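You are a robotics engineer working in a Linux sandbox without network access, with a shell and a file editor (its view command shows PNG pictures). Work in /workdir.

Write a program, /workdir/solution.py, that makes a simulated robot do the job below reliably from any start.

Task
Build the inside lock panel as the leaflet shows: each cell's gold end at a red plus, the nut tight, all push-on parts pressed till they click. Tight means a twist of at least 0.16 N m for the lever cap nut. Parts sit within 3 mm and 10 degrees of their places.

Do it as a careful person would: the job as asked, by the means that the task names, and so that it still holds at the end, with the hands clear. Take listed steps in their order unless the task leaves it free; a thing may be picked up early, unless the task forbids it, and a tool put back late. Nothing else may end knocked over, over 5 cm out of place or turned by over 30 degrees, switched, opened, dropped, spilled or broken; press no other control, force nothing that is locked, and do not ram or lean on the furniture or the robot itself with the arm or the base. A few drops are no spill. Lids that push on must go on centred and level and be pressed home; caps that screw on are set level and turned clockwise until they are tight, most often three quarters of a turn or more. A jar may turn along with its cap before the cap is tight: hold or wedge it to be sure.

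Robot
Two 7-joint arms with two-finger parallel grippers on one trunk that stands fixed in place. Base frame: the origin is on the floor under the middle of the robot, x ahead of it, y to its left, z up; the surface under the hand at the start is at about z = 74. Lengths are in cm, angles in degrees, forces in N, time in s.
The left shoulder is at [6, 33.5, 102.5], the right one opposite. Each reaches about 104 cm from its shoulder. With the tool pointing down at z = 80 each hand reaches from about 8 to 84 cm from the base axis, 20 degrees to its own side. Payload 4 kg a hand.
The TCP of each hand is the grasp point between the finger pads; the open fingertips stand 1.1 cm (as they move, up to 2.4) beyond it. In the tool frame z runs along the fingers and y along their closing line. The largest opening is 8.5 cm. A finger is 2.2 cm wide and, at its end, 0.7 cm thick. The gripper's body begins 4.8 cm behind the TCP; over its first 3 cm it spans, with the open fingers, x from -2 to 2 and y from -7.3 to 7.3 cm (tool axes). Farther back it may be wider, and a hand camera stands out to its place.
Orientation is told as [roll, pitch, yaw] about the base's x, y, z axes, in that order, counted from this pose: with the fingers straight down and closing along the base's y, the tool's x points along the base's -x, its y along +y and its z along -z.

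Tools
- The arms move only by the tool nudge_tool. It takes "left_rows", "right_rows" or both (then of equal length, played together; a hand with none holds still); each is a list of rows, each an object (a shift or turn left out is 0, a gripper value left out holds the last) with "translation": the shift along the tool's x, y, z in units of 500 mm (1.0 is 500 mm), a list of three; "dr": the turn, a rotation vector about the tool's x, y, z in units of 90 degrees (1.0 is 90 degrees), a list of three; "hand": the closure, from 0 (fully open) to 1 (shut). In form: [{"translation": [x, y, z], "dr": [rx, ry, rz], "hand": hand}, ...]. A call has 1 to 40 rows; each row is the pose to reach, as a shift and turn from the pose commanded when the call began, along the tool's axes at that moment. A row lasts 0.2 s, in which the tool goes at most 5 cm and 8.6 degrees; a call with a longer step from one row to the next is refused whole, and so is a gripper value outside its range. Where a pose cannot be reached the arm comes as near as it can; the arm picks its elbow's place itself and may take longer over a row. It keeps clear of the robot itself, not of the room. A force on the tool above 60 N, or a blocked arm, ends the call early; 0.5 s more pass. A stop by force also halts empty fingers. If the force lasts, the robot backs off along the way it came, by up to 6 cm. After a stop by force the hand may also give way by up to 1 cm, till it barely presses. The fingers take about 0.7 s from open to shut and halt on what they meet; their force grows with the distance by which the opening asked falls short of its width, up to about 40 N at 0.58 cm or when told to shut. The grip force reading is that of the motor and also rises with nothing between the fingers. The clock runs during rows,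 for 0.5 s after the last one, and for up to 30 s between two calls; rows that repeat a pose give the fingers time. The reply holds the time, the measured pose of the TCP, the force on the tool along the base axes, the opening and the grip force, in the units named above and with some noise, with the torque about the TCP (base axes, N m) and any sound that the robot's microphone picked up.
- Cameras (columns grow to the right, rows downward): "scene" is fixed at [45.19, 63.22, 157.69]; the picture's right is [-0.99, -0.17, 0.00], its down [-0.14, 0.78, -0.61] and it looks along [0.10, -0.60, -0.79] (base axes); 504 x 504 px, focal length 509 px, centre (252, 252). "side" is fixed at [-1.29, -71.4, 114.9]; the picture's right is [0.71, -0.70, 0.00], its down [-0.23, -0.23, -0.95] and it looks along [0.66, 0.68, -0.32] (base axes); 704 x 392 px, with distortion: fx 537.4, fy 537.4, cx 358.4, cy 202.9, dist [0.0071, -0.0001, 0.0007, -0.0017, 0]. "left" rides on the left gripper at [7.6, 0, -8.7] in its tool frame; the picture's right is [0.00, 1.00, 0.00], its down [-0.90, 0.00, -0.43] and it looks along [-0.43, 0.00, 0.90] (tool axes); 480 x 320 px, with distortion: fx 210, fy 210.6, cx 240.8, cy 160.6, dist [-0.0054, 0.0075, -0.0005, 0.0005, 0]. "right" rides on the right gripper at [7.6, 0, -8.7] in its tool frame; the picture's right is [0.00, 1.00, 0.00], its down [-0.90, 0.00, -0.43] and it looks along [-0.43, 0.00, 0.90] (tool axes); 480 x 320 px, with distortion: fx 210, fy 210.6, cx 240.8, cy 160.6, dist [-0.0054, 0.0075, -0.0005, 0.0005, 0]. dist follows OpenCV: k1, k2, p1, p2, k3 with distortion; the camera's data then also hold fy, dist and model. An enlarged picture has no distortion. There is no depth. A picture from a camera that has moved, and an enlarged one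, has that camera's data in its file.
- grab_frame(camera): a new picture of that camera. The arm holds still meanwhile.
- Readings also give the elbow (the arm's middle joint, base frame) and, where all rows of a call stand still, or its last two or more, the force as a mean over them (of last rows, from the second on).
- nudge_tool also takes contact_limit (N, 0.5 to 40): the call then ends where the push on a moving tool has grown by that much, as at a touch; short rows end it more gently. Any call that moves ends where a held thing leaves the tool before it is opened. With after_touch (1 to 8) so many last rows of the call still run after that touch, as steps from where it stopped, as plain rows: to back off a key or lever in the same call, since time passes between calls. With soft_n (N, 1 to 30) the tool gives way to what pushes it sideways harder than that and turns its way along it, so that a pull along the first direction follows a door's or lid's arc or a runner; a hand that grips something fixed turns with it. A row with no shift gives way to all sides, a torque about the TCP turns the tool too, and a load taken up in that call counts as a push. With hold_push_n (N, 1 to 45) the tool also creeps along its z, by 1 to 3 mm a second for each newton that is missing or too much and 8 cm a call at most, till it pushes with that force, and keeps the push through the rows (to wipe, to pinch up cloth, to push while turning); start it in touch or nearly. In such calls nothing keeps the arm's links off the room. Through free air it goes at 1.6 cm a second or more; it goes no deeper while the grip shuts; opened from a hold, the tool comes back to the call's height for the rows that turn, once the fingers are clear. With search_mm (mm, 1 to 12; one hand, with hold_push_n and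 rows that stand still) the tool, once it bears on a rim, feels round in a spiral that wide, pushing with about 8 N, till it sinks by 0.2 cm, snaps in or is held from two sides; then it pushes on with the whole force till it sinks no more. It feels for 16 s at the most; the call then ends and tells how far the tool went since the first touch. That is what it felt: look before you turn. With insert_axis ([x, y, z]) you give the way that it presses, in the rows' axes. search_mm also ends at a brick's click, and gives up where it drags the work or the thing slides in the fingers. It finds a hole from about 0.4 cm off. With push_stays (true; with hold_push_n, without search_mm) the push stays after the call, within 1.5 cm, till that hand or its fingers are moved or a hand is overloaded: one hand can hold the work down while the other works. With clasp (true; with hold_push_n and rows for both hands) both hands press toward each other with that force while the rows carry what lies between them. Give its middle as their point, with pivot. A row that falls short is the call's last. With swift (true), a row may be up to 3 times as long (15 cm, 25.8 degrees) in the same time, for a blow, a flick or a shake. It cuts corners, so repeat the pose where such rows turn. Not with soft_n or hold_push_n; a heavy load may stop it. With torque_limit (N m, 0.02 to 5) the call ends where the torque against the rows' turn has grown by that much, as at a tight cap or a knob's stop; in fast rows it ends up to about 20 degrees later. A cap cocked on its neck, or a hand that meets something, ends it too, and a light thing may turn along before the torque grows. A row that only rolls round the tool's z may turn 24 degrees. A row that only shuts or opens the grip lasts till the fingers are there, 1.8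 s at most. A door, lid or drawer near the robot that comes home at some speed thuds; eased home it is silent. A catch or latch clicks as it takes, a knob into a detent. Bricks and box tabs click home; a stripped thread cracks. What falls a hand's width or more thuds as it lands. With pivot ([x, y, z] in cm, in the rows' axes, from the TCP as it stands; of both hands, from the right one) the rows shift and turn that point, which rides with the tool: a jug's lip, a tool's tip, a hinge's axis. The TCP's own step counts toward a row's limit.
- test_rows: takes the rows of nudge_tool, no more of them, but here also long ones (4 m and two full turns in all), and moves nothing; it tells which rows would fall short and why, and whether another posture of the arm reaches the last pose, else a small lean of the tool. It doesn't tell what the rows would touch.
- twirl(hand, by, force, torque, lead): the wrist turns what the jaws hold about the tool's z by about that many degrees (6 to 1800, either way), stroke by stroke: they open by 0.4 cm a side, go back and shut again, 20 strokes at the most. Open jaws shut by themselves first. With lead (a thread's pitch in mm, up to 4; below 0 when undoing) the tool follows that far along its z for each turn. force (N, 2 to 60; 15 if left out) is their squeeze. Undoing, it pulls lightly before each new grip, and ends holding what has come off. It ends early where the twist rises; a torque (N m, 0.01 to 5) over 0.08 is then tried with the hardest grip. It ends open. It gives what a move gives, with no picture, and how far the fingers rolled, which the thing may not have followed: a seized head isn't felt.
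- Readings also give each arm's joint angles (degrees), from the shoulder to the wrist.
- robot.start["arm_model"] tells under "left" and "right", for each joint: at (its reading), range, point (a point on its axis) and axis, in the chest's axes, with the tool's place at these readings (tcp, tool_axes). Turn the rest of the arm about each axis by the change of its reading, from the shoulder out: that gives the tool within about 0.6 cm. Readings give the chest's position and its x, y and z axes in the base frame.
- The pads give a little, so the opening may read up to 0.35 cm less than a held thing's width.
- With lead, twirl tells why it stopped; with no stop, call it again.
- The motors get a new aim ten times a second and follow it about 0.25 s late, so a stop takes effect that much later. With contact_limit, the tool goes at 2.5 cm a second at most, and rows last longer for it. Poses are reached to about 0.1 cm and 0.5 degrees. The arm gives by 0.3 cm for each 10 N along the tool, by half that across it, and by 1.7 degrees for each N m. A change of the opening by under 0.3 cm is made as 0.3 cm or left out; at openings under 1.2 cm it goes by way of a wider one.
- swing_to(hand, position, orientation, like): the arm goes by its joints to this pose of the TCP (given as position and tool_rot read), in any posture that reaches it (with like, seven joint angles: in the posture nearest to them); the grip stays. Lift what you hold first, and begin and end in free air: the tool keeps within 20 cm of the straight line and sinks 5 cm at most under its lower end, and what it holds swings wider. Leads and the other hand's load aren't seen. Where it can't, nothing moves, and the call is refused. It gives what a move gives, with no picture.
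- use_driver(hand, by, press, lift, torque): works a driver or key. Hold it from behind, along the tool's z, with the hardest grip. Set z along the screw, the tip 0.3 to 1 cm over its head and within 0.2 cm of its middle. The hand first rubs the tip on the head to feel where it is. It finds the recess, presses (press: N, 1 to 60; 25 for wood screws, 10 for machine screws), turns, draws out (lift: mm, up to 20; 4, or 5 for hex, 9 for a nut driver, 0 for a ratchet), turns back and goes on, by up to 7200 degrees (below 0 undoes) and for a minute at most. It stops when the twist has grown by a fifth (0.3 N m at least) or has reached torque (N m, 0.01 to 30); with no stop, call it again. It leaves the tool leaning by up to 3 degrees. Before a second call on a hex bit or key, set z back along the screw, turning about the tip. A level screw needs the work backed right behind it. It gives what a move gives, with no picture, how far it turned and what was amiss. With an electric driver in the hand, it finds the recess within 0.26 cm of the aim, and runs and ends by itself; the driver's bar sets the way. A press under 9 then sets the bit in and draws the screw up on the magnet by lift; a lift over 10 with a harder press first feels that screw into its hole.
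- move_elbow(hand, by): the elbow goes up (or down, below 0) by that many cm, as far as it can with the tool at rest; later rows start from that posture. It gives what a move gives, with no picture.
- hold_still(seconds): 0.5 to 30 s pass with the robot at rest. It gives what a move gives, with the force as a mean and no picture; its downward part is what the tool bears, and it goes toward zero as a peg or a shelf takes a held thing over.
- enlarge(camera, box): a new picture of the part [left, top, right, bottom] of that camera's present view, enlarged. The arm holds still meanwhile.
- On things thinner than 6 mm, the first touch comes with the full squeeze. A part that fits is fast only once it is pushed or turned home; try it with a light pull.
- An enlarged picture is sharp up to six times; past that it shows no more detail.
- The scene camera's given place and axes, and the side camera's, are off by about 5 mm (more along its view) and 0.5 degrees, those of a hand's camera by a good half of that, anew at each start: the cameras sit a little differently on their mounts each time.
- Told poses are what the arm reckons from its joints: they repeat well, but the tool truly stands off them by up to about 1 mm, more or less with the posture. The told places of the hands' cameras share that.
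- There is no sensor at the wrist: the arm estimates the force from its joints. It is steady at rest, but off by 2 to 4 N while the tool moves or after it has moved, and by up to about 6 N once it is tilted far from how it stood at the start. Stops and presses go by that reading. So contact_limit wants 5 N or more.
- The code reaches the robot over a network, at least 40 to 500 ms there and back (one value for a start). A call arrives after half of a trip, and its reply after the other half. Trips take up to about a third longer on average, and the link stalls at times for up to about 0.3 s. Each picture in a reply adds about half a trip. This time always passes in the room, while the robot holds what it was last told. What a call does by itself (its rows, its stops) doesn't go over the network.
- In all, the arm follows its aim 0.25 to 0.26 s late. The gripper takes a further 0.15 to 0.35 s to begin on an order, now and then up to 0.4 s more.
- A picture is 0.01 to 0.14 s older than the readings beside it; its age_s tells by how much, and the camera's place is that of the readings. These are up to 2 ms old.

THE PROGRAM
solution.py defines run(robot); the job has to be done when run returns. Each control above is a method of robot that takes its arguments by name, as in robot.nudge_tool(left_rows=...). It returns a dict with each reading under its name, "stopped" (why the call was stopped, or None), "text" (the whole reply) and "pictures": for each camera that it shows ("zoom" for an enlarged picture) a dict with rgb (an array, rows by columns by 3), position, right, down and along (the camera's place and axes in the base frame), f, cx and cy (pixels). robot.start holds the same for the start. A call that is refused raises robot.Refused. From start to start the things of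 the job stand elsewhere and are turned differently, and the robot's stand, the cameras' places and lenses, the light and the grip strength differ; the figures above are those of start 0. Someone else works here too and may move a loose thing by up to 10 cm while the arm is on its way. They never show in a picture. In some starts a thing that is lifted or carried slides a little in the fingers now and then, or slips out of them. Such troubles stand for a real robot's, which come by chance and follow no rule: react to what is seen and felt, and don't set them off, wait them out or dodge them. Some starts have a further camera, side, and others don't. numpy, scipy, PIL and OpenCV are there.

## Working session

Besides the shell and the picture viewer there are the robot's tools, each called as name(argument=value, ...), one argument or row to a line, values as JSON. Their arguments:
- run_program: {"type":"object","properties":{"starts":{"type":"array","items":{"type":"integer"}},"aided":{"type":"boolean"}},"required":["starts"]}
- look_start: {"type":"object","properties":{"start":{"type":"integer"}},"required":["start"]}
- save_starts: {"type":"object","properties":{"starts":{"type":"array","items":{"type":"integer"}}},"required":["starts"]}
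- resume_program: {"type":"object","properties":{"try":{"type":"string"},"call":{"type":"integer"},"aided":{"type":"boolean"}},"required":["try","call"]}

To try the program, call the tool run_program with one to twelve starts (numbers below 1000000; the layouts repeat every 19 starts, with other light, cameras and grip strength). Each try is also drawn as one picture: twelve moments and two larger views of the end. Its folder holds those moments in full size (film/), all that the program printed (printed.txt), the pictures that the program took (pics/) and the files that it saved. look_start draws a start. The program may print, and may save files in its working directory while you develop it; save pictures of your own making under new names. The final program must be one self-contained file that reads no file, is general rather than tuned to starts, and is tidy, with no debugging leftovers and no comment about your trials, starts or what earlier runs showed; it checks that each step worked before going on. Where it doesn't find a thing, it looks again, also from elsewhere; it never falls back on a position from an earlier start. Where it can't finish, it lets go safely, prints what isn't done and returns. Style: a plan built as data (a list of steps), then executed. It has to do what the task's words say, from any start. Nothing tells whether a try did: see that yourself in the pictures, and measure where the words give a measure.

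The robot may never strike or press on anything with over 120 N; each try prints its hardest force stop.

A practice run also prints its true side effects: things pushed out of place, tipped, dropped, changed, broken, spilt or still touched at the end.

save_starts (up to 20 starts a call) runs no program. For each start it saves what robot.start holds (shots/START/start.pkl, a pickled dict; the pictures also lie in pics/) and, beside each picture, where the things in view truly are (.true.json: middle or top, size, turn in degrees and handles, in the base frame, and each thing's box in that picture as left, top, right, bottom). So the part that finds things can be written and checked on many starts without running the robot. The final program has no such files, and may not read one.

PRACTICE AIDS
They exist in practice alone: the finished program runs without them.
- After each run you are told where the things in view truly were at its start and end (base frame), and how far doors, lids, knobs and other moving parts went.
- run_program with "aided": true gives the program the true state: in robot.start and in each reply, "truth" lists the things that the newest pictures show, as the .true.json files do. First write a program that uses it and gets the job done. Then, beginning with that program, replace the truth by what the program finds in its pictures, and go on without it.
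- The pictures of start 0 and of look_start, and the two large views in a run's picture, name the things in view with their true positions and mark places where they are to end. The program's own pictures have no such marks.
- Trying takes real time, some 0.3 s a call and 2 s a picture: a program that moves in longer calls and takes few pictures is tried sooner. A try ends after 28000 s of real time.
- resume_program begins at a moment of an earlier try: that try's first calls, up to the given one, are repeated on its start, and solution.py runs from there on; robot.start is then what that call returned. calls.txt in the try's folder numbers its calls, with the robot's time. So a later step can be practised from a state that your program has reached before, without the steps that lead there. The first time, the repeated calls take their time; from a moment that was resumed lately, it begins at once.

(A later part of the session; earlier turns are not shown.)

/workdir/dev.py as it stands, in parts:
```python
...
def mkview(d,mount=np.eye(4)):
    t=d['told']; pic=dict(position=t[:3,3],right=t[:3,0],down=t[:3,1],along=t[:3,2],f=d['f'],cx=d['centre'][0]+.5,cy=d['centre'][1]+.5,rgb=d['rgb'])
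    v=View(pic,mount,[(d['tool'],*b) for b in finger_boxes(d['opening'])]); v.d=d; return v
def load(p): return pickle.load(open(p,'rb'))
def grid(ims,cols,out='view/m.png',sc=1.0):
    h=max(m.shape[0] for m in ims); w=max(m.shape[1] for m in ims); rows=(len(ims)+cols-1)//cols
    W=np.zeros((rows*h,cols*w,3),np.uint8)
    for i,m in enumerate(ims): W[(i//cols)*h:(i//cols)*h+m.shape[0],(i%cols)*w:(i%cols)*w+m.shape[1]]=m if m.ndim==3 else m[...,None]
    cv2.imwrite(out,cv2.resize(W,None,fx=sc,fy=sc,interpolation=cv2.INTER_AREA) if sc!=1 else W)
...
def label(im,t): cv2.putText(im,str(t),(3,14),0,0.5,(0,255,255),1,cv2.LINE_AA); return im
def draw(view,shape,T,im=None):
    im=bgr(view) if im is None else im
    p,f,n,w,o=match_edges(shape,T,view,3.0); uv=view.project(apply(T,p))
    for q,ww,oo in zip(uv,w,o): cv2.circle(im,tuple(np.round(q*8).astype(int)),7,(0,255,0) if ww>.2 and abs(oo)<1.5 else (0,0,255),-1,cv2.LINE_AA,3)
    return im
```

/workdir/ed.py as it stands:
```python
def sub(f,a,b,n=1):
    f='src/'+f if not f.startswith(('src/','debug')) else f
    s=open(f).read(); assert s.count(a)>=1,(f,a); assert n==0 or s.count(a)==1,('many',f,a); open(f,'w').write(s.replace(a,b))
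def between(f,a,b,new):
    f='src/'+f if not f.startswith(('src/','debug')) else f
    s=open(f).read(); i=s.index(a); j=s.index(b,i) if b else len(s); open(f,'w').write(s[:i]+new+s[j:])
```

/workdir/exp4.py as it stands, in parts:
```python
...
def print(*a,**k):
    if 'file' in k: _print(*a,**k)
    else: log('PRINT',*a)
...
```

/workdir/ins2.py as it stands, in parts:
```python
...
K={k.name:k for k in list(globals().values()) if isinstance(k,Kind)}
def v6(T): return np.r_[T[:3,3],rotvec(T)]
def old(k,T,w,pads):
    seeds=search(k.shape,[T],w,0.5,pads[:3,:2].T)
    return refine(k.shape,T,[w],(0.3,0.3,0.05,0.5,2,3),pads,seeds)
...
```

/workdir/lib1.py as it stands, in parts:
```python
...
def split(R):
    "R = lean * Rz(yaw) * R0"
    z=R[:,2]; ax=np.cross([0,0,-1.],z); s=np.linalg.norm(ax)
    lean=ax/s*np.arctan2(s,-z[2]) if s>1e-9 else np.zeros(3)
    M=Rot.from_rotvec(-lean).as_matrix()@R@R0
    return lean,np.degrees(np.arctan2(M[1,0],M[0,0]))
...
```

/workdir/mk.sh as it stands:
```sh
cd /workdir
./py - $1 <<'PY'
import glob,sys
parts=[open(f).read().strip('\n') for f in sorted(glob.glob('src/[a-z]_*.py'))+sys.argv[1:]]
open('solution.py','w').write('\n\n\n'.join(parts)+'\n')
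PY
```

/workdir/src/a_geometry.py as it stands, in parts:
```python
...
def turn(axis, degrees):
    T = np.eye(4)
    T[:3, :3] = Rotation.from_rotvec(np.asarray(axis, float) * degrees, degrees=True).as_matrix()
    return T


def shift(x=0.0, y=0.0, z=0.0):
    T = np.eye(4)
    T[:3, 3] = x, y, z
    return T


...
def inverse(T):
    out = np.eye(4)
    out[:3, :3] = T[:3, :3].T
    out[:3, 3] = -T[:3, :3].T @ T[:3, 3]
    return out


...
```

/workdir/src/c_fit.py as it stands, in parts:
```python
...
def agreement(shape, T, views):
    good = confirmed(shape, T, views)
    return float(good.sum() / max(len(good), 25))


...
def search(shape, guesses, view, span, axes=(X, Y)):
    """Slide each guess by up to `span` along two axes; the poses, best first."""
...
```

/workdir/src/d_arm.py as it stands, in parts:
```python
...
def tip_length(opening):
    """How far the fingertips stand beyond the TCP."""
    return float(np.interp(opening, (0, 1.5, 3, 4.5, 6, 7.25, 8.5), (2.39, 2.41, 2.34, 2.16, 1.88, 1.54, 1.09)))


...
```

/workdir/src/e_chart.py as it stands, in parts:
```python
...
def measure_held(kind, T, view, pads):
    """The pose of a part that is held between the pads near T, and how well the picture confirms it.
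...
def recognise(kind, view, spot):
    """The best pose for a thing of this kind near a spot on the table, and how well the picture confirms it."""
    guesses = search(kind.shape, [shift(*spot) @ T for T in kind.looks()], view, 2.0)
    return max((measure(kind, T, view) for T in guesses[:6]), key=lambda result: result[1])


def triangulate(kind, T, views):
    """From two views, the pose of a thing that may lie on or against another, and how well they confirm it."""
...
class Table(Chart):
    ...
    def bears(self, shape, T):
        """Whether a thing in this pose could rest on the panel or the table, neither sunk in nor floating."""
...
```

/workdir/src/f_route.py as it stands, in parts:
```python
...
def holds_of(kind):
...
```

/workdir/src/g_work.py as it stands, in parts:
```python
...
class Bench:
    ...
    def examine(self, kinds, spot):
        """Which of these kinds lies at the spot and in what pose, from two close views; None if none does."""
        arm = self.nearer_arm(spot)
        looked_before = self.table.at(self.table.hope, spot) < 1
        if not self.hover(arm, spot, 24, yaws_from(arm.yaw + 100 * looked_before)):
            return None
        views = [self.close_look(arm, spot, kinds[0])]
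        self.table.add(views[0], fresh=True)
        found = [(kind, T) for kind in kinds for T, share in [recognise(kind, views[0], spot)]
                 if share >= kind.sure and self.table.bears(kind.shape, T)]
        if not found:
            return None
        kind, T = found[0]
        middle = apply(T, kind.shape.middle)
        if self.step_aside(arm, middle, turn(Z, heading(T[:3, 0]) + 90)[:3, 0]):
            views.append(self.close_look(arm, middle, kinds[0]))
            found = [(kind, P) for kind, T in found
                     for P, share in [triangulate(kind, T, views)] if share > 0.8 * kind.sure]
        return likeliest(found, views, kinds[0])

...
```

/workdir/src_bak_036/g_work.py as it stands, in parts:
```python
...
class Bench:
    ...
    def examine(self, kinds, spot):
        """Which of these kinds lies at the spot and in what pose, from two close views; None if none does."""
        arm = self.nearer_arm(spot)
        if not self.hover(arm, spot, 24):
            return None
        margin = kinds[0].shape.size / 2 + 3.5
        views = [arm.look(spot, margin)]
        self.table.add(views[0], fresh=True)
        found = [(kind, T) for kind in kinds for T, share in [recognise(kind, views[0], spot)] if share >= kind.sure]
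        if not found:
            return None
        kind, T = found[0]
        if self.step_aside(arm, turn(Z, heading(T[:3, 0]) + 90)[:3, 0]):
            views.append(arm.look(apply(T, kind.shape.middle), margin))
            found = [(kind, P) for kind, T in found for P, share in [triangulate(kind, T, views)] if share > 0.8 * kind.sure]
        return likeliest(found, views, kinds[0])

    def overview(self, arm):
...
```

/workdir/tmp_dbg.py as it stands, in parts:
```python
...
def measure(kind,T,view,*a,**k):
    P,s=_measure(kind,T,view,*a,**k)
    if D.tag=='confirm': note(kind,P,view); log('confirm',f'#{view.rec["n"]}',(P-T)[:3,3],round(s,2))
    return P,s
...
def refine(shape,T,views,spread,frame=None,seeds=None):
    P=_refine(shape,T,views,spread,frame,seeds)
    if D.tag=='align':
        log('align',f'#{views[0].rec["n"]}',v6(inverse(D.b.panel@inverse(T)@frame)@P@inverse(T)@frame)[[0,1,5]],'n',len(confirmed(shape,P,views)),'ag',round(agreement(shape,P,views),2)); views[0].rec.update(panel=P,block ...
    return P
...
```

```bash
cd /workdir && for s in 3 9 12; do echo == $s; grep -n "INJECT\|SLID\|TROUBLE\|DONE\|60 N\|overload" runs/049_start$s/log.txt | grep -v "  insert TROUBLE\|grasp TROUBLE" | cut -c1-150; done
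```

```text
== 3
15:  170.3     confirm TROUBLE the radio module is not where it was seen
36:  234.2       inspect #99 radio module [-0.1  -0.04  0.24 -0.57  2.45 -0.68] ag 0.82 SLID
45:  260.3     INJECT SLIDE radio module
73:  318.6 DONE radio module
97:  391.3     INJECT SLIDE cell
98:  392.7     #185 nudge r {} tip [-13.66   5.03   1.34] F [1.8, -2.0, 1.9] w 0.0 ['stopped in row 1 (right hand): the force on the tool passed its l
157:  521.8 DONE cell
181:  597.7     INJECT SLIDE cell
228:  690.7 DONE cell
239:  722.7     INJECT SLIDE cell
286:  813.7 DONE cell
297:  841.7     INJECT SLIDE cell
374: 1031.3 DONE cell
385: 1059.0     INJECT SLIDE cell bay cover
388: 1062.5     inspect #563 cell bay cover [-0.02  0.08  0.38 -0.07  0.33 -0.03] ag 0.98 SLID
412: 1101.7 DONE cell bay cover
433: 1167.1 DONE large trim ring
452: 1322.6     confirm TROUBLE the medium trim ring on its edge is not where it was seen
471: 1456.9     confirm TROUBLE the medium trim ring on its edge is not where it was seen
489: 1599.5     confirm TROUBLE the medium trim ring is not where it was seen
505: 1731.7   find TROUBLE the medium trim ring was not found
514: 1766.9     confirm TROUBLE the medium trim ring on its edge is not where it was seen
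537: 1825.9 DONE medium trim ring
558: 1873.9 DONE small trim ring
569: 1899.9     INJECT SLIDE lamp lens
595: 1950.3 DONE lamp lens
606: 1993.8     INJECT SLIDE privacy button
688: 2198.9 DONE privacy button
699: 2225.4     INJECT SLIDE turn piece
753: 2340.2 DONE turn piece
764: 2366.4     INJECT SLIDE paddle lever
767: 2369.6     inspect #1237 paddle lever [-0.06 -0.05  0.56 -0.05 -0.99 -0.1 ] ag 0.81 SLID
775: 2400.2 DONE paddle lever
786: 2420.5     INJECT SLIDE lever cap nut
789: 2423.6     inspect #1268 lever cap nut [-0.08 -0.05  0.61 -0.18  1.83 -0.  ] ag 0.88 SLID
813: 2665.7 DONE lever cap nut
== 9
29:  253.6     INJECT SLIDE radio module
55:  308.5 DONE radio module
79:  372.4     INJECT SLIDE cell
124:  460.9 DONE cell
148:  548.2     INJECT SLIDE cell
194:  640.0 DONE cell
205:  676.1     INJECT SLIDE cell
248:  774.7 DONE cell
272:  840.8     INJECT SLIDE cell
317:  920.7 DONE cell
328:  953.4     INJECT SLIDE cell bay cover
332:  956.9   inspect TROUBLE the cell bay cover has shifted in the fingers
372: 1056.1 DONE cell bay cover
393: 1115.3 DONE large trim ring
427: 1222.3 DONE medium trim ring
448: 1284.5 DONE small trim ring
460: 1332.4     INJECT SLIDE lamp lens
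485: 1383.2 DONE lamp lens
496: 1420.6     INJECT SLIDE privacy button
522: 1467.0 DONE privacy button
534: 1522.8     INJECT SLIDE turn piece
618: 1712.9 DONE turn piece
629: 1751.1     INJECT SLIDE paddle lever
693: 1888.1 DONE paddle lever
704: 1911.7     INJECT SLIDE lever cap nut
742: 2204.7 DONE lever cap nut
== 12
28:  232.7     confirm TROUBLE the radio module is not where it was seen
56:  330.8     INJECT SLIDE radio module
59:  334.0     inspect #139 radio module [-0.22 -0.    0.62 -0.71 -1.82 -0.46] ag 0.99 SLID
86:  385.2 DONE radio module
110:  455.6     INJECT SLIDE cell
168:  599.4 DONE cell
179:  621.0     INJECT SLIDE cell
224:  703.0 DONE cell
235:  730.4     INJECT SLIDE cell
279:  838.5 DONE cell
290:  865.5     INJECT SLIDE cell
349: 1002.7 DONE cell
373: 1061.4     INJECT SLIDE cell bay cover
376: 1065.2     inspect #544 cell bay cover [ 0.05  0.06  0.49 -0.03  0.13  0.02] ag 0.97 SLID
398: 1104.9 DONE cell bay cover
419: 1164.7 DONE large trim ring
440: 1218.2 DONE medium trim ring
461: 1271.3 DONE small trim ring
472: 1299.6     INJECT SLIDE lamp lens
500: 1354.0 DONE lamp lens
511: 1393.5     INJECT SLIDE privacy button
550: 1476.1 DONE privacy button
574: 1560.2     INJECT SLIDE turn piece
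664: 1770.9 DONE turn piece
675: 1797.7     INJECT SLIDE paddle lever
690: 1833.5       inspect #950 paddle lever [-0.6  -0.02  0.53 -0.   -0.78 -0.26] ag 0.84 SLID
705: 1871.3 DONE paddle lever
716: 1891.9     INJECT SLIDE lever cap nut
767: 2212.6 DONE lever cap nut
```

```bash
cd /workdir && sh mk.sh && cmp solution.py /tmp/sol_047.py; diff /tmp/sol_047.py solution.py
```

```text
solution.py /tmp/sol_047.py differ: byte 36031, line 790
789a790,804
> def measure_held(kind, T, view, pads):
>     """The pose of a part that is held between the pads near T, and how well the picture confirms it.
> 
>     A slide along the fingers shows only in the part's size, so it is believed only where it fits clearly better.
>     """
>     def slid_by(depth):
>         guess = shift(*depth * pads[:3, 2]) @ T
>         seeds = search(kind.shape, [guess], view, 0.5, pads[:3, :2].T)
>         P = refine(kind.shape, guess, [view], (0.3, 0.3, 0.05, 0.5, 2, 3 if kind.period else 0), pads, seeds)
>         return P, agreement(kind.shape, P, [view])
> 
>     unslid, slid = slid_by(0.0), max(map(slid_by, (0.3, 0.6, -0.3)), key=lambda result: result[1])
>     return slid if slid[1] > max(0.8, unslid[1] + 0.8 / kind.shape.size) else unslid
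> 
> 
1471,1474c1486,1487
<         pads = arm.pose @ shift(z=tip_length(arm.opening) - 0.4)
<         seeds = search(kind.shape, [T], view, 0.5, pads[:3, :2].T)
<         T = refine(kind.shape, T, [view], (0.3, 0.3, 0.05, 0.5, 2, 3 if kind.period else 0), pads, seeds)
<         if agreement(kind.shape, T, [view]) < 0.7 * kind.sure:
---
>         T, share = measure_held(kind, T, view, arm.pose @ shift(z=tip_length(arm.opening) - 0.4))
>         if share < 0.7 * kind.sure:
```

```bash
cd /workdir && sed -n '94,102p' runs/049_start3/log.txt | cut -c1-420; echo; sed -n '434,530p' runs/049_start3/log.txt | cut -c1-175
```

```text
  383.4       confirm #178 [-0.1  -0.05  0.  ] 0.98
  389.7     #182 nudge r {'contact_limit': 7} tip [-13.74   4.97   0.39] F [1.2, -1.6, -0.7] w 2.52 
  389.7       confirm #183 [-0.01  0.01  0.  ] 0.96
  391.3     INJECT SLIDE cell
  392.7     #185 nudge r {} tip [-13.66   5.03   1.34] F [1.8, -2.0, 1.9] w 0.0 ['stopped in row 1 (right hand): the force on the tool passed its limit at 60 N (the readings are from after the stop); the commanded pose is now the measured one']
  392.7   grasp TROUBLE the fingers did not close on the cell
  392.7   RECOVER #185
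  410.9   FIND cell #190
  413.9       recognise cell #192 [-13.71   4.93   0.71  -0.     0.01 149.5 ] 0.97

 1173.8   RECOVER #624
 1173.8   FIND medium trim ring #624
 1177.7       recognise medium trim ring #626 [-14.06  18.76  -0.    -0.01   0.    -0.12] 1.0
 1179.7       triangulate [-14.06  18.75  -0.     0.     0.01 179.88] 0.56
 1185.0       recognise medium trim ring #632 [-6.25 32.8  -0.   -0.01  0.   -0.12] 0.42
 1189.7       recognise medium trim ring #636 [-0.17 23.08 -0.   -0.01  0.   -0.12] 0.35
 1195.7       recognise medium trim ring #640 [13.95 38.51 -0.   -0.01  0.   -0.12] 0.24
 1248.6       recognise medium trim ring #671 [ -9.28 -32.     0.    -0.01   0.    -0.12] 0.22
 1248.6       recognise medium trim ring on its edge #671 [ -8.08 -35.04   1.85   0.89 -90.     0.9 ] 0.4
 1257.9       recognise medium trim ring #676 [-4.42 40.6  -0.   -0.01  0.   -0.12] 0.21
 1268.8       recognise medium trim ring #681 [-14.35  -4.45   0.    -0.01   0.    -0.12] 0.27
 1283.0       recognise medium trim ring #686 [19.36 34.93 -0.   -0.01  0.   -0.12] 0.24
 1296.6         locate medium trim ring #691 [ -9.11 -36.4   -0.14] zaxis [-0.36  0.37  0.86] 0.0
 1296.6         locate medium trim ring on its edge #691 [ -8.51 -38.96   1.69] zaxis [ 1.    0.02 -0.  ] 0.56
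 1296.6   route right w 0.8000000000000009 fits False tilt 7 cost 5.08 to [ 10.84 -26.77   1.85  -0.1  -90.    -0.09] last False cpu 3.0
 1296.6   PICK #693
 1320.4     #694 nudge r {} tip [ -3.1  -32.06  12.55] F [0.9, -0.7, -1.7] w 1.87 
 1322.6       confirm #696 [-0.03  0.68  0.  ] 0.43
 1322.6     confirm TROUBLE the medium trim ring on its edge is not where it was seen
 1322.6   grasp TROUBLE the medium trim ring on its edge is not where it was seen
 1322.6   RECOVER #696
 1328.0   FIND medium trim ring #700
 1334.4       recognise medium trim ring #703 [11.3  38.86 -0.   -0.01  0.   -0.12] 0.28
 1338.8       recognise medium trim ring #707 [17.41 36.73 -0.   -0.01  0.   -0.12] 0.22
 1344.9       recognise medium trim ring #711 [-12.25  26.46  -0.    -0.01   0.    -0.12] 0.06
 1355.1       recognise medium trim ring #716 [ -9.34 -23.75   0.    -0.01   0.    -0.12] 0.27
 1403.9       recognise medium trim ring #746 [ -9.36 -39.9    0.    -0.01   0.    -0.12] 0.22
 1403.9       recognise medium trim ring on its edge #746 [ -8.08 -39.2    1.85  -1.97 -89.98  -1.96] 0.49
 1409.1       recognise medium trim ring #750 [ -9.35 -40.32   0.    -0.01   0.    -0.12] 0.3
 1414.2       recognise medium trim ring #754 [-13.74 -40.4    0.    -0.01   0.    -0.12] 0.23
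 1419.3       recognise medium trim ring #758 [-13.66 -23.7    0.    -0.01   0.    -0.12] 0.31
 1433.1         locate medium trim ring #763 [ 4.38 17.7   0.55] zaxis [-0.09 -0.03  1.  ] 0.0
 1433.1         locate medium trim ring on its edge #763 [ 0.84 18.14  2.66] zaxis [0.01 0.98 0.19] 0.4
 1433.1   route left w 3.6985364430777636 fits False tilt 0 cost 3.35 to None last False cpu 1.2
 1433.1   PICK #765
 1454.2     #766 nudge l {} tip [ 8.99 27.77 12.91] F [-0.6, 1.3, 0.2] w 4.83 
 1456.9       confirm #768 [-0.7  -0.66  0.  ] 0.38
 1456.9     confirm TROUBLE the medium trim ring on its edge is not where it was seen
 1456.9   grasp TROUBLE the medium trim ring on its edge is not where it was seen
 1456.9   RECOVER #768
 1462.0   FIND medium trim ring #772
 1468.9       recognise medium trim ring #775 [ -9.51 -36.57   0.    -0.01   0.    -0.12] 0.27
 1479.3       recognise medium trim ring #780 [19.37 35.26 -0.   -0.01  0.   -0.12] 0.26
 1483.6       recognise medium trim ring #784 [11.2  38.97 -0.   -0.01  0.   -0.12] 0.22
 1494.5       recognise medium trim ring #789 [ -9.47 -31.79   0.    -0.01   0.    -0.12] 0.21
 1543.0       recognise medium trim ring #819 [ -9.29 -36.39   0.    -0.01   0.    -0.12] 0.24
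 1548.1       recognise medium trim ring #823 [-13.73 -31.97   0.    -0.01   0.    -0.12] 0.27
 1552.8       recognise medium trim ring #827 [ -9.3  -27.41   0.    -0.01   0.    -0.12] 0.23
 1557.7       recognise medium trim ring #831 [ -9.31 -36.73   0.    -0.01   0.    -0.12] 0.25
 1569.0         locate medium trim ring #836 [ 0.01 23.07  0.84] zaxis [-0.11 -0.05  0.99] 0.49
 1569.0         locate medium trim ring on its edge #836 [ 0.18 17.31  1.92] zaxis [-0.01 -1.   -0.06] 0.43
 1569.0   route left w 3.7 fits True tilt 7 cost 0.28 to [-0.   6.8  3.5  0.   0.   0. ] last True cpu 0.3
 1569.0   PICK #838
 1591.4     #839 nudge l {} tip [ 4.   29.04 12.9 ] F [0.6, 0.1, -0.3] w 4.83 
 1599.5       confirm #841 [-0.09 -0.06  0.  ] 0.22
 1599.5     confirm TROUBLE the medium trim ring is not where it was seen
 1599.5   grasp TROUBLE the medium trim ring is not where it was seen
 1599.5   RECOVER #841
 1605.2   FIND medium trim ring #845
 1609.5         locate medium trim ring #847 [-3.46 18.72  3.74] zaxis [-0.24 -0.41  0.88] 0.0
 1609.5         locate medium trim ring on its edge #847 [-0.01 18.46  1.63] zaxis [-0.    0.97 -0.24] 0.39
 1642.4       recognise medium trim ring #852 [-13.72 -32.02   0.    -0.01   0.    -0.12] 0.24
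 1653.7       recognise medium trim ring #857 [19.96 21.35 -0.   -0.01  0.   -0.12] 0.22
 1660.2       recognise medium trim ring #861 [25.56 21.77 -0.   -0.01  0.   -0.12] 0.26
 1660.2       recognise medium trim ring on its edge #861 [ 23.42  22.98   1.85 -69.34 -69.25 -69.33] 0.53
 1665.8       recognise medium trim ring #865 [27.53 21.59 -0.   -0.01  0.   -0.12] 0.16
 1665.8       recognise medium trim ring on its edge #865 [ 23.78  23.17   1.85 -67.53 -70.4  -67.52] 0.44
 1714.6       recognise medium trim ring #896 [ -9.28 -31.84   0.    -0.01   0.    -0.12] 0.24
 1719.6       recognise medium trim ring #900 [-13.66 -36.6    0.    -0.01   0.    -0.12] 0.28
 1724.5       recognise medium trim ring #904 [ -9.29 -31.85   0.    -0.01   0.    -0.12] 0.24
 1729.4       recognise medium trim ring #908 [-13.71 -27.43   0.    -0.01   0.    -0.12] 0.2
 1731.7   find TROUBLE the medium trim ring was not found
 1731.7   RECOVER #910
 1731.7   FIND medium trim ring #910
 1741.5         locate medium trim ring #913 [ 4.05 17.42  0.89] zaxis [0.06 0.39 0.92] 0.0
 1741.5         locate medium trim ring on its edge #913 [ 3.46 18.15  2.25] zaxis [0.   0.97 0.22] 0.42
 1741.5   route left w 3.7 fits False tilt 32 cost 5.48 to [ -13.7     5.1     0.59  -19.62   -5.24 -149.  ] last True cpu 1.3
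 1741.5   PICK #915
 1764.8     #916 nudge l {} tip [10.04 26.99 12.92] F [0.1, 0.0, 0.6] w 4.83 
 1766.9       confirm #918 [-0.56  0.14  0.  ] 0.4
 1766.9     confirm TROUBLE the medium trim ring on its edge is not where it was seen
 1766.9   grasp TROUBLE the medium trim ring on its edge is not where it was seen
 1766.9   RECOVER #918
 1772.8   FIND medium trim ring #922
 1775.7       recognise medium trim ring #924 [ 4.2   8.83 -0.   -0.01  0.   -0.12] 0.21
 1784.7       recognise medium trim ring #928 [-14.05  18.78  -0.    -0.01   0.    -0.12] 1.0
 1786.7       triangulate [-14.05  18.78  -0.     0.     0.01 179.88] 0.72
 1786.7   route left w 3.7 fits True tilt 0 cost 0.09 to [-0.   6.8  3.5  0.   0.   0. ] last True cpu 0.4
 1786.7   PICK #930
 1789.1     #931 nudge l {} tip [-17.56  27.71  12.84] F [0.0, -1.5, 0.9] w 4.83 
 1791.2       confirm #933 [0.01 0.01 0.  ] 0.99
 1797.7     #937 nudge l {'contact_limit': 7} tip [-14.08  18.76   0.37] F [-0.9, 1.0, 0.7] w 4.83 
 1797.7       confirm #938 [-0.    0.01  0.  ] 0.96
 1799.7     #939 nudge l {} tip [-14.08  18.76   0.22] F [-1.0, 1.1, 0.8] w 3.64 
 1799.7   picked w 3.64
 1801.9     inspect #941 medium trim ring [-0.02 -0.13 -0.03 -0.05 -0.07  0.  ] ag 0.91 
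 1801.9   INSERT #941
```

```bash
cd /workdir && cat > ins11.py <<'EOF'
exec(open('ins2.py').read().split("if __name__")[0])
for s in (3,9,12):
    d=load(f'runs/049_start{s}/data.pkl'); lines=open(f'runs/049_start{s}/log.txt').read().splitlines(); ns=[]
    for i,l in enumerate(lines):
        if 'INJECT' in l and 'cell' != l.split()[-1]:
            m=[x for x in lines[i:i+12] if ' inspect #' in x][:2]; ns+=[int(x.split('#')[1].split()[0]) for x in m]
    for v in d['views']:
        if v['tag']=='inspect' and v['n'] in ns:
            k=K[v['kind']]; w=mkview(v,v['mount']); pads=v['tool']@shift(z=tip_length(v['opening'])-.4)
            hs=[h for h in holds_of(k) if h.fits]; L=inverse(v['tool'])@v['P']
            h=min(hs,key=lambda h:min(np.abs((inverse(h.tool)@turn(Z,y))[:3,:3]-L[:3,:3]).sum() for y in range(0,360,k.period or 5)))
            T=v['tool']@inverse(h.tool); r=[]
            for z in (0,0.15,0.3,0.45,0.6):
                G=shift(*z*pads[:3,2])@T; P=refine(k.shape,G,[w],(0.3,0.3,0.05,0.5,2,3 if k.period else 0),pads,search(k.shape,[G],w,0.5,pads[:3,:2].T))
                r.append((agreement(k.shape,P,[w]),v6(inverse(pads)@P@inverse(T)@pads)[0]))
            print(s,v['n'],k.name.ljust(15),np.array([x[0] for x in r]),'x',np.array([x[1] for x in r]))
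EOF
./py ins11.py
```

```text
3 119 radio module    [0.71 0.79 0.83 0.78 0.89] x [ 0.11  0.04 -0.02 -0.07 -0.11]
3 123 radio module    [0.54 0.66 0.72 0.71 0.69] x [ 0.34  0.2   0.09 -0.03 -0.17]
3 563 cell bay cover  [0.56 0.78 0.98 0.98 0.81] x [ 0.42 -0.03 -0.04 -0.05 -0.21]
3 567 cell bay cover  [0.73 0.7  0.95 0.95 0.95] x [ 0.43  0.04 -0.02 -0.03 -0.04]
3 1002 lamp lens       [0.71 0.77 0.76 0.93 0.94] x [ 0.37  0.25  0.13  0.01 -0.08]
3 1006 lamp lens       [0.71 0.79 0.84 0.94 0.93] x [ 0.38  0.25  0.12  0.02 -0.06]
3 1049 privacy button  [0.51 0.61 0.75 0.71 0.71] x [ 0.29  0.18  0.09  0.   -0.09]
3 1053 privacy button  [0.52 0.56 0.69 0.69 0.74] x [ 0.33  0.18  0.09 -0.01 -0.1 ]
3 1164 turn piece      [0.86 0.86 0.86 0.91 0.89] x [ 0.29  0.22  0.15  0.07 -0.  ]
3 1168 turn piece      [0.79 0.79 0.8  0.83 0.78] x [ 0.29  0.22  0.15  0.07 -0.  ]
3 1237 paddle lever    [0.64 0.6  0.73 0.8  0.81] x [ 0.43  0.22  0.06 -0.01 -0.08]
3 1240 paddle lever    [0.59 0.78 0.87 0.88 0.84] x [ 0.24  0.04 -0.04 -0.11 -0.18]
3 1268 lever cap nut   [0.69 0.61 0.8  0.75 0.77] x [ 0.38  0.27  0.16  0.06 -0.02]
3 1271 lever cap nut   [0.75 0.78 0.89 0.89 0.93] x [ 0.38  0.27  0.16  0.04 -0.06]
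9 104 radio module    [0.65 0.67 0.84 0.83 0.87] x [ 0.12  0.03 -0.01 -0.05 -0.09]
9 108 radio module    [0.61 0.72 0.76 0.81 0.91] x [0.25 0.21 0.18 0.11 0.08]
9 491 cell bay cover  [0.46 0.76 0.78 0.91 0.8 ] x [ 0.28 -0.   -0.02 -0.01 -0.01]
9 679 lamp lens       [0.6  0.65 0.68 0.83 0.84] x [ 0.34  0.22  0.07 -0.04 -0.1 ]
9 683 lamp lens       [0.75 0.75 0.8  0.73 0.8 ] x [ 0.4   0.31  0.2   0.08 -0.02]
9 724 privacy button  [0.44 0.6  0.62 0.71 0.73] x [ 0.33  0.27  0.18  0.06 -0.01]
9 728 privacy button  [0.45 0.54 0.66 0.75 0.68] x [0.45 0.31 0.21 0.13 0.  ]
9 776 turn piece      [0.71 0.71 0.78 0.95 0.93] x [ 0.16  0.09  0.02 -0.07 -0.14]
9 780 turn piece      [0.72 0.79 0.81 0.78 0.85] x [ 0.25  0.17  0.1   0.03 -0.05]
9 894 paddle lever    [0.62 0.64 0.65 0.72 0.69] x [ 0.17  0.11  0.05 -0.01 -0.07]
9 898 paddle lever    [0.54 0.62 0.69 0.73 0.75] x [ 0.23  0.03 -0.07 -0.14 -0.21]
9 988 lever cap nut   [0.73 0.84 0.75 0.76 0.82] x [ 0.42  0.31  0.2   0.05 -0.06]
9 991 lever cap nut   [0.63 0.76 0.78 0.88 0.92] x [ 0.37  0.26  0.14  0.02 -0.07]
12 139 radio module    [0.58 0.61 0.71 0.86 0.95] x [-0.04 -0.11 -0.17 -0.16 -0.26]
12 143 radio module    [0.63 0.63 0.75 0.78 0.75] x [ 0.38  0.25  0.12  0.01 -0.11]
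12 544 cell bay cover  [0.57 0.73 0.97 0.97 0.84] x [0.34 0.1  0.08 0.07 0.07]
12 548 cell bay cover  [0.74 0.65 0.92 0.92 0.91] x [ 0.46  0.01 -0.01 -0.02 -0.04]
12 681 lamp lens       [0.66 0.74 0.74 0.93 0.92] x [ 0.28  0.16  0.02 -0.09 -0.17]
12 685 lamp lens       [0.72 0.76 0.82 0.92 0.92] x [ 0.24  0.11 -0.01 -0.12 -0.21]
12 729 privacy button  [0.48 0.59 0.69 0.8  0.79] x [ 0.32  0.19  0.1   0.01 -0.09]
12 733 privacy button  [0.48 0.49 0.62 0.74 0.77] x [ 0.22  0.11 -0.01 -0.09 -0.21]
12 813 turn piece      [0.9  0.91 0.91 0.96 0.93] x [ 0.19  0.12  0.04 -0.04 -0.11]
12 817 turn piece      [0.73 0.81 0.86 0.88 0.85] x [ 0.22  0.15  0.07 -0.01 -0.08]
12 934 paddle lever    [0.62 0.64 0.67 0.77 0.78] x [ 0.18  0.11  0.05 -0.01 -0.06]
12 937 paddle lever    [0.52 0.58 0.72 0.76 0.75] x [0.56 0.26 0.14 0.08 0.02]
12 988 lever cap nut   [0.71 0.85 0.84 0.87 0.8 ] x [ 0.39  0.24  0.05 -0.06 -0.12]
12 991 lever cap nut   [0.58 0.81 0.91 0.9  0.84] x [ 0.12  0.03 -0.09 -0.2  -0.3 ]
```

```bash
cd /workdir && sed -n '425,434p' runs/049_start3/log.txt | cut -c1-260; cat > rg0.py <<'EOF'
exec(open('ins2.py').read().split("if __name__")[0])
d=load('runs/049_start3/data.pkl'); ims=[]
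for v in d['views']:
    if v['n'] in (626,628,928,930) and 'P' in v:
        w=mkview(v,v['mount']); k=K[v['kind']]; print(v['n'],agreement(k.shape,v['P'],[w]),measure(k,v['P'],w)[1]); ims.append(label(draw(w,k.shape,v['P']),v['n']))
grid(ims,2,sc=1.3)
EOF
./py rg0.py; grep -h "triangulate" -B1 runs/0[34]*/log.txt | awk '/recognise/{r=$NF; k=$3" "$4" "$5} /triangulate/{ if (r>0.8 && $NF<0.66) print k, r, $NF}' | sort | uniq -c | sort -k2 | head -60; grep -h "triangulate" runs/0[34]*/log.txt | wc -l
```

```text
 1141.2     inspect #608 large trim ring [ 0.   -0.13 -0.   -0.17  0.35 -0.  ] ag 0.84 
 1141.2   INSERT #608
 1152.2     #611 nudge l {'contact_limit': 12} tip [-0.19  1.2   7.76] F [0.3, -1.7, 1.5] w 4.69 
 1152.2       inspect #612 large trim ring [-0.12  0.13 -0.   -0.08 -0.29 -0.  ] ag 0.88 
 1152.2       align #613 [ 0.07 -0.14  0.17] n 64 ag 1.0
 1154.9     #614 nudge l {'contact_limit': 8} tip [0.03 0.91 5.39] F [0.6, 1.2, 0.4] w 4.69 
 1161.4     #618 nudge l {'contact_limit': 6} tip [0.07 0.93 3.72] F [1.1, 0.8, 4.9] w 4.69 
 1163.3   #619 nudge l {'hold_push_n': 8} tip [0.07 0.93 3.72] F [0.1, 1.3, 8.2] w 4.69 
 1167.1 DONE large trim ring
 1173.8   RECOVER #624
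626 1.0 1.0
628 0.6696428571428571 0.5625
928 1.0 1.0
930 0.48214285714285715 0.7232142857142857
      1 cell #125 [-15. 0.97 0.65
      1 cell #249 [-18.86 0.97 0.51
      1 cell #320 [ 0.95 0.0
      1 cell #326 [ 0.96 0.52
      1 cell #340 [ 0.99 0.56
      1 cell #367 [ 0.95 0.2
      1 cell #413 [ 0.99 0.56
      1 cell #431 [-15.05 0.96 0.42
      1 lamp lens #508 1.0 0.6
      1 lamp lens #527 0.97 0.48
      1 lamp lens upside 0.97 0.5
      1 lamp lens upside 0.97 0.51
      1 lamp lens upside 0.99 0.44
      1 lever cap nut 0.84 0.53
      1 lever cap nut 0.92 0.55
      1 medium trim ring 1.0 0.56
      1 paddle lever #398 0.88 0.6
      1 paddle lever #633 0.88 0.65
      1 paddle lever #827 0.95 0.61
      1 paddle lever #840 0.89 0.58
      7 radio module on 0.82 0.0
      1 radio module on 0.82 0.43
      1 radio module on 0.83 0.0
      1 radio module on 0.89 0.57
      1 small trim ring 1.0 0.64
      1 turn piece #599 0.81 0.64
      1 turn piece #683 0.83 0.51
      1 turn piece #739 0.93 0.53
      1 turn piece upside 0.81 0.46
1489
```

View /workdir/view/m.png

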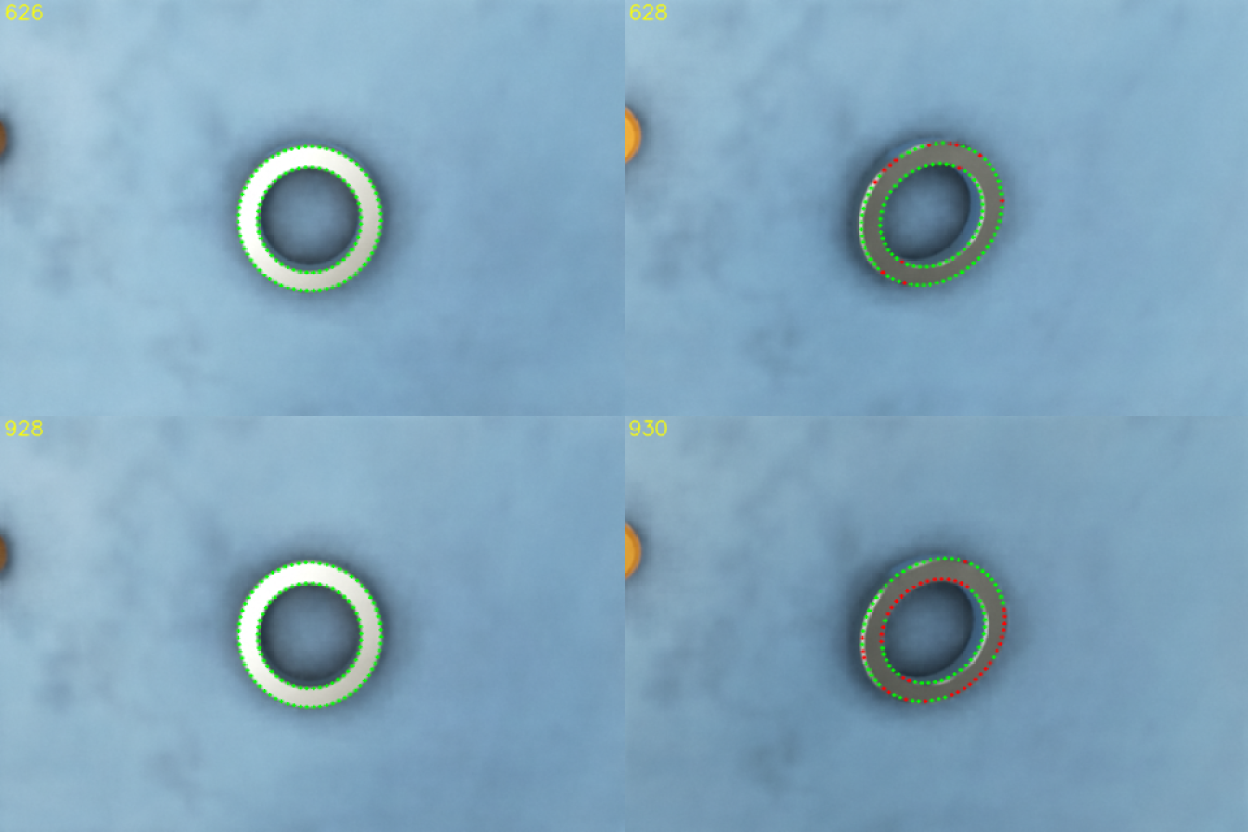

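```bash
cd /workdir && cat > rg1.py <<'EOF'
exec(open('ins2.py').read().split("if __name__")[0])
import re
ALL={k.name:k for kk in K.values() for k in [kk]+kk.fallen}
for p in sorted(glob.glob('runs/0[34]*/log.txt')):
    L=open(p).read().splitlines()
    for i,l in enumerate(L):
        if ' triangulate ' not in l: continue
        j=i-1
        while 'triangulate' in L[j]: j-=1
        j0=j
        while 'recognise' in L[j0-1] and L[j0-1].split()[0]==L[j].split()[0]: j0-=1
        rec=[(ALL.get(re.search(r'recognise (.*) #',x).group(1)),float(x.split()[-1])) for x in L[j0:j+1] if 'recognise' in x]
        rec=[r for r in rec if r[0] and r[1]>=r[0].sure]; k=i-j-1
        if k>=len(rec): continue
        kind,first=rec[k]; s=float(l.split()[-1])
        if first>0.9 and s<=0.8*kind.sure:
            print(p,kind.name,first,s,'ratio',round(s/kind.sure,2)); 
            for x in L[j:i+6]: print('      ',x[:130])
EOF
./py rg1.py | head -70
```

```text
runs/032_start40/log.txt cell 0.95 0.0 ratio 0.0
         596.6     recognise cell #320 [  0.25 -13.97   6.31  -0.     0.07 179.96] 0.95
         599.1     triangulate [  0.29 -13.94   6.5    9.43   4.39 178.52] 0.0
         599.1   FIND cell #322
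         602.4       recognise cell #324 [-17.57 -12.92   0.72  -0.04  -0.03 -64.2 ] 1.0
         604.2       triangulate [-17.56 -12.92   0.72  -0.04  -0.03 -64.15] 0.99
         604.2   route right w 1.42 fits True tilt 0 cost 4.12 to [  0.   -14.64   2.58  -0.     0.   180.  ] last True cpu 2.0
         604.2   PICK #326
runs/032_start50/log.txt radio module 0.95 0.0 ratio 0.0
         460.2     recognise radio module on a short edge #207 [ -1.1   -5.16   5.9  126.97  -0.57 126.98] 0.8
         465.4     triangulate [ -0.    -5.76   1.87  -1.03   1.26 178.7 ] 0.0
         465.4     triangulate [ -0.    -5.76   1.87  -1.     1.25 178.7 ] 0.81
         465.4     triangulate [  -1.29   -5.41    4.72 -117.     -1.33 -133.33] 0.0
         465.4   route right w 3.4000000000000004 fits False tilt 34 cost 10.21 to [ -6.07  26.13   0.98  69.23 -69.34 -69.28] last True 
         465.4   PICK #209
         469.9     #210 nudge r {} tip [ -1.95 -17.72  16.25] F [0.3, 0.8, 0.7] w 4.47 
runs/032_start50/log.txt radio module 0.93 0.0 ratio 0.0
         523.1     recognise radio module on a short edge #227 [  1.67  -5.28   5.9   -0.59 -90.    -0.52] 0.82
         528.6     triangulate [ -0.06  -5.85   1.86  -1.01   1.45 178.67] 0.0
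         528.6     triangulate [ -0.06  -5.85   1.86  -1.03   1.44 178.69] 0.77
         528.6     triangulate [  -1.35   -5.51    4.9  -117.03   -3.1  -133.04] 0.0
         528.6   route right w 3.4000000000000004 fits False tilt 54 cost 12.9 to [-12.28  -0.69   0.73  52.33 -90.8  -90.72] last True c
         528.6   PICK #229
         533.3     #230 nudge r {} tip [ -1.94 -17.86  16.29] F [-0.3, -0.7, -0.2] w 4.47 
runs/032_start50/log.txt radio module 0.93 0.0 ratio 0.0
         641.4     recognise radio module on a short edge #267 [ -1.18  -5.27   5.9  126.95  -0.62 126.95] 0.82
         647.0     triangulate [ -0.09  -5.86   1.83  -1.03   1.66 178.74] 0.0
         647.0     triangulate [ -0.09  -5.86   1.83  -1.02   1.67 178.74] 0.81
         647.0     triangulate [  -1.36   -5.53    4.95 -118.41   -3.84 -132.17] 0.0
         647.0   route right w 3.4000000000000004 fits False tilt 54 cost 15.01 to [-12.28  -1.07   0.73  52.33 -90.8  -90.72] last True 
         647.0   PICK #269
         651.9     #270 nudge r {} tip [ -1.93 -18.01  16.29] F [-1.3, 1.6, 0.2] w 4.47 
runs/032_start50/log.txt radio module 0.94 0.0 ratio 0.0
         696.4     recognise radio module on a short edge #287 [ -1.19  -5.29   5.9  126.93  -0.66 126.94] 0.8
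         701.9     triangulate [ -0.1   -5.86   1.9   -0.77   1.2  178.84] 0.0
         701.9     triangulate [ -0.1   -5.86   1.89  -0.76   1.12 178.87] 0.78
         701.9     triangulate [  -1.38   -5.54    5.12 -117.51   -4.16 -132.92] 0.0
         701.9   route right w 3.4000000000000004 fits False tilt 54 cost 12.32 to [ 13.21  -5.59   0.74  52.33 -90.8  -90.72] last True 
         701.9   PICK #289
         706.7     #290 nudge r {} tip [ -1.97 -18.05  16.24] F [0.2, -0.2, 0.9] w 4.47 
runs/032_start50/log.txt radio module 0.95 0.0 ratio 0.0
         816.1     recognise radio module on a short edge #322 [ -1.16  -5.65   3.8  126.96  -0.6  126.97] 0.83
         821.4     triangulate [ -0.08  -5.87   1.92  -0.55   2.03 178.97] 0.0
         821.4     triangulate [ -0.08  -5.88   1.93  -0.54   2.13 179.  ] 0.91
         821.4     triangulate [  1.48  -5.79   3.04   0.73 -91.29  -0.91] 0.78
         821.4   route right w 3.4000000000000004 fits False tilt 34 cost 12.74 to [ -6.07  26.13   0.98  69.23 -69.34 -69.28] last True 
         821.4   PICK #324
         825.9     #325 nudge r {} tip [ -1.91 -17.89  16.25] F [0.7, -0.5, 0.6] w 4.47 
runs/032_start55/log.txt cell 0.96 0.42 ratio 0.72
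        1007.8       recognise cell #431 [-15.05 -11.75   0.72  -0.01   0.05 160.17] 0.96
        1009.8       triangulate [-15.04 -11.76   0.72  -0.01   0.05 160.26] 0.42
        1014.6       recognise cell #437 [ -1.54 -19.17   0.72  -0.     0.05 179.46] 0.61
        1016.7       triangulate [ -1.58 -18.59   1.25  -0.66   0.06 179.38] 0.0
        1022.7       recognise cell #443 [-18.08 -30.52   0.73  -0.02   0.03 105.18] 0.99
        1024.6       triangulate [-18.07 -30.52   0.73  -0.02   0.03 105.19] 0.96
        1024.6   route right w 5.0 fits False tilt 15 cost 1.35 to [ -14.87   -3.64    0.71   -0.01   -0.04 -149.95] last False cpu 1.8
runs/035_start55/log.txt cell 0.95 0.2 ratio 0.34
         691.8       recognise cell #367 [ -2.69 -34.05   0.69   0.    -0.05 161.4 ] 0.95
         693.8       triangulate [ -2.69 -34.05   0.69   0.    -0.05 161.48] 0.2
         698.4       recognise cell #373 [ -2.73 -34.02   0.69   0.    -0.05 161.35] 0.97
         700.3       triangulate [ -2.72 -34.01   0.69   0.    -0.05 160.54] 0.67
         700.3   route right w 1.42 fits True tilt 0 cost 5.71 to [  0.   -11.02   2.58  -0.     0.   180.  ] last True cpu 0.0
         700.3   PICK #375
         701.8     #376 nudge r {} tip [ -7.25 -45.49  12.59] F [-0.5, 1.7, 0.7] w 2.49 
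runs/049_start3/log.txt medium trim ring 1.0 0.56 ratio 0.78
        1177.7       recognise medium trim ring #626 [-14.06  18.76  -0.    -0.01   0.    -0.12] 1.0
        1179.7       triangulate [-14.06  18.75  -0.     0.     0.01 179.88] 0.56
        1185.0       recognise medium trim ring #632 [-6.25 32.8  -0.   -0.01  0.   -0.12] 0.42
        1189.7       recognise medium trim ring #636 [-0.17 23.08 -0.   -0.01  0.   -0.12] 0.35
        1195.7       recognise medium trim ring #640 [13.95 38.51 -0.   -0.01  0.   -0.12] 0.24
```

```bash
cd /workdir && cat > e_ins.py <<'EOF'
from ed import *
sub('src/e_chart.py','(0.3, 0.6, -0.3)','(0.3, 0.45, 0.6, -0.3)')
sub('src/g_work.py','''        found = [(kind, T) for kind in kinds for T, share in [recognise(kind, views[0], spot)]
                 if share >= kind.sure and self.table.bears(kind.shape, T)]
        if not found:
''','''        seen = {kind: recognise(kind, views[0], spot) for kind in kinds}
        found = [(kind, T) for kind, (T, share) in seen.items()
                 if share >= kind.sure and self.table.bears(kind.shape, T)]
        if not found:
''')
sub('src/g_work.py','''            found = [(kind, P) for kind, T in found
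                     for P, share in [triangulate(kind, T, views)] if share > 0.8 * kind.sure]
''','''            found = [(kind, P) for kind, T in found for P, share in [triangulate(kind, T, views)]
                     if share > (0.65 if seen[kind][1] > 0.95 else 0.8) * kind.sure]
''')
EOF
./py e_ins.py && cat > ins12.py <<'EOF'
exec(open('ins2.py').read().split("if __name__")[0])
vs=[v for v in load('insv.pkl') if v['run'][:3] in ('030','031','037','038','042','043')]; n=0
for v in vs[int(sys.argv[1])::2]:
    k=K[v['kind']]; w=mkview(v,v['mount']); pads=v['tool']@shift(z=tip_length(v['opening'])-.4); T=v['tool']@v['prev'] if v['prev'] is not None else v['P']
    P,a=measure_held(k,T,w,pads); d=v6(inverse(pads)@P@inverse(T)@pads); n+=1
    if abs(d[2])>0.15: print(v['run'],v['n'],k.name,'old',round(agreement(k.shape,old(k,T,w,pads),[w]),2),'new',round(a,2),d[[0,2,4]])
print(n)
EOF
(./py ins12.py 0 & ./py ins12.py 1; wait) | sort; sh mk.sh && ./py -m py_compile solution.py && awk 'length>120' solution.py | wc -l && cp solution.py /tmp/sol_050.py && rm -rf src_bak_050 && cp -r src src_bak_050 && grep -c "development\|pickle\|open(" solution.py
```

```text
030_start21 649 paddle lever old 0.73 new 0.85 [-0.24  0.28  0.13]
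030_start24 470 medium trim ring old 0.65 new 0.89 [-0.13 -0.39 -1.1 ]
031_start23 376 cell bay cover old 0.75 new 0.86 [ 0.15 -0.32  0.73]
031_start29 108 radio module old 0.47 new 0.85 [-0.16  0.47 -4.81]
031_start35 236 cell old 0.65 new 0.83 [-0.04  0.27 -3.17]
038_start114 378 cell bay cover old 0.63 new 0.96 [-0.06  0.53 -0.14]
363
363
0
0
```

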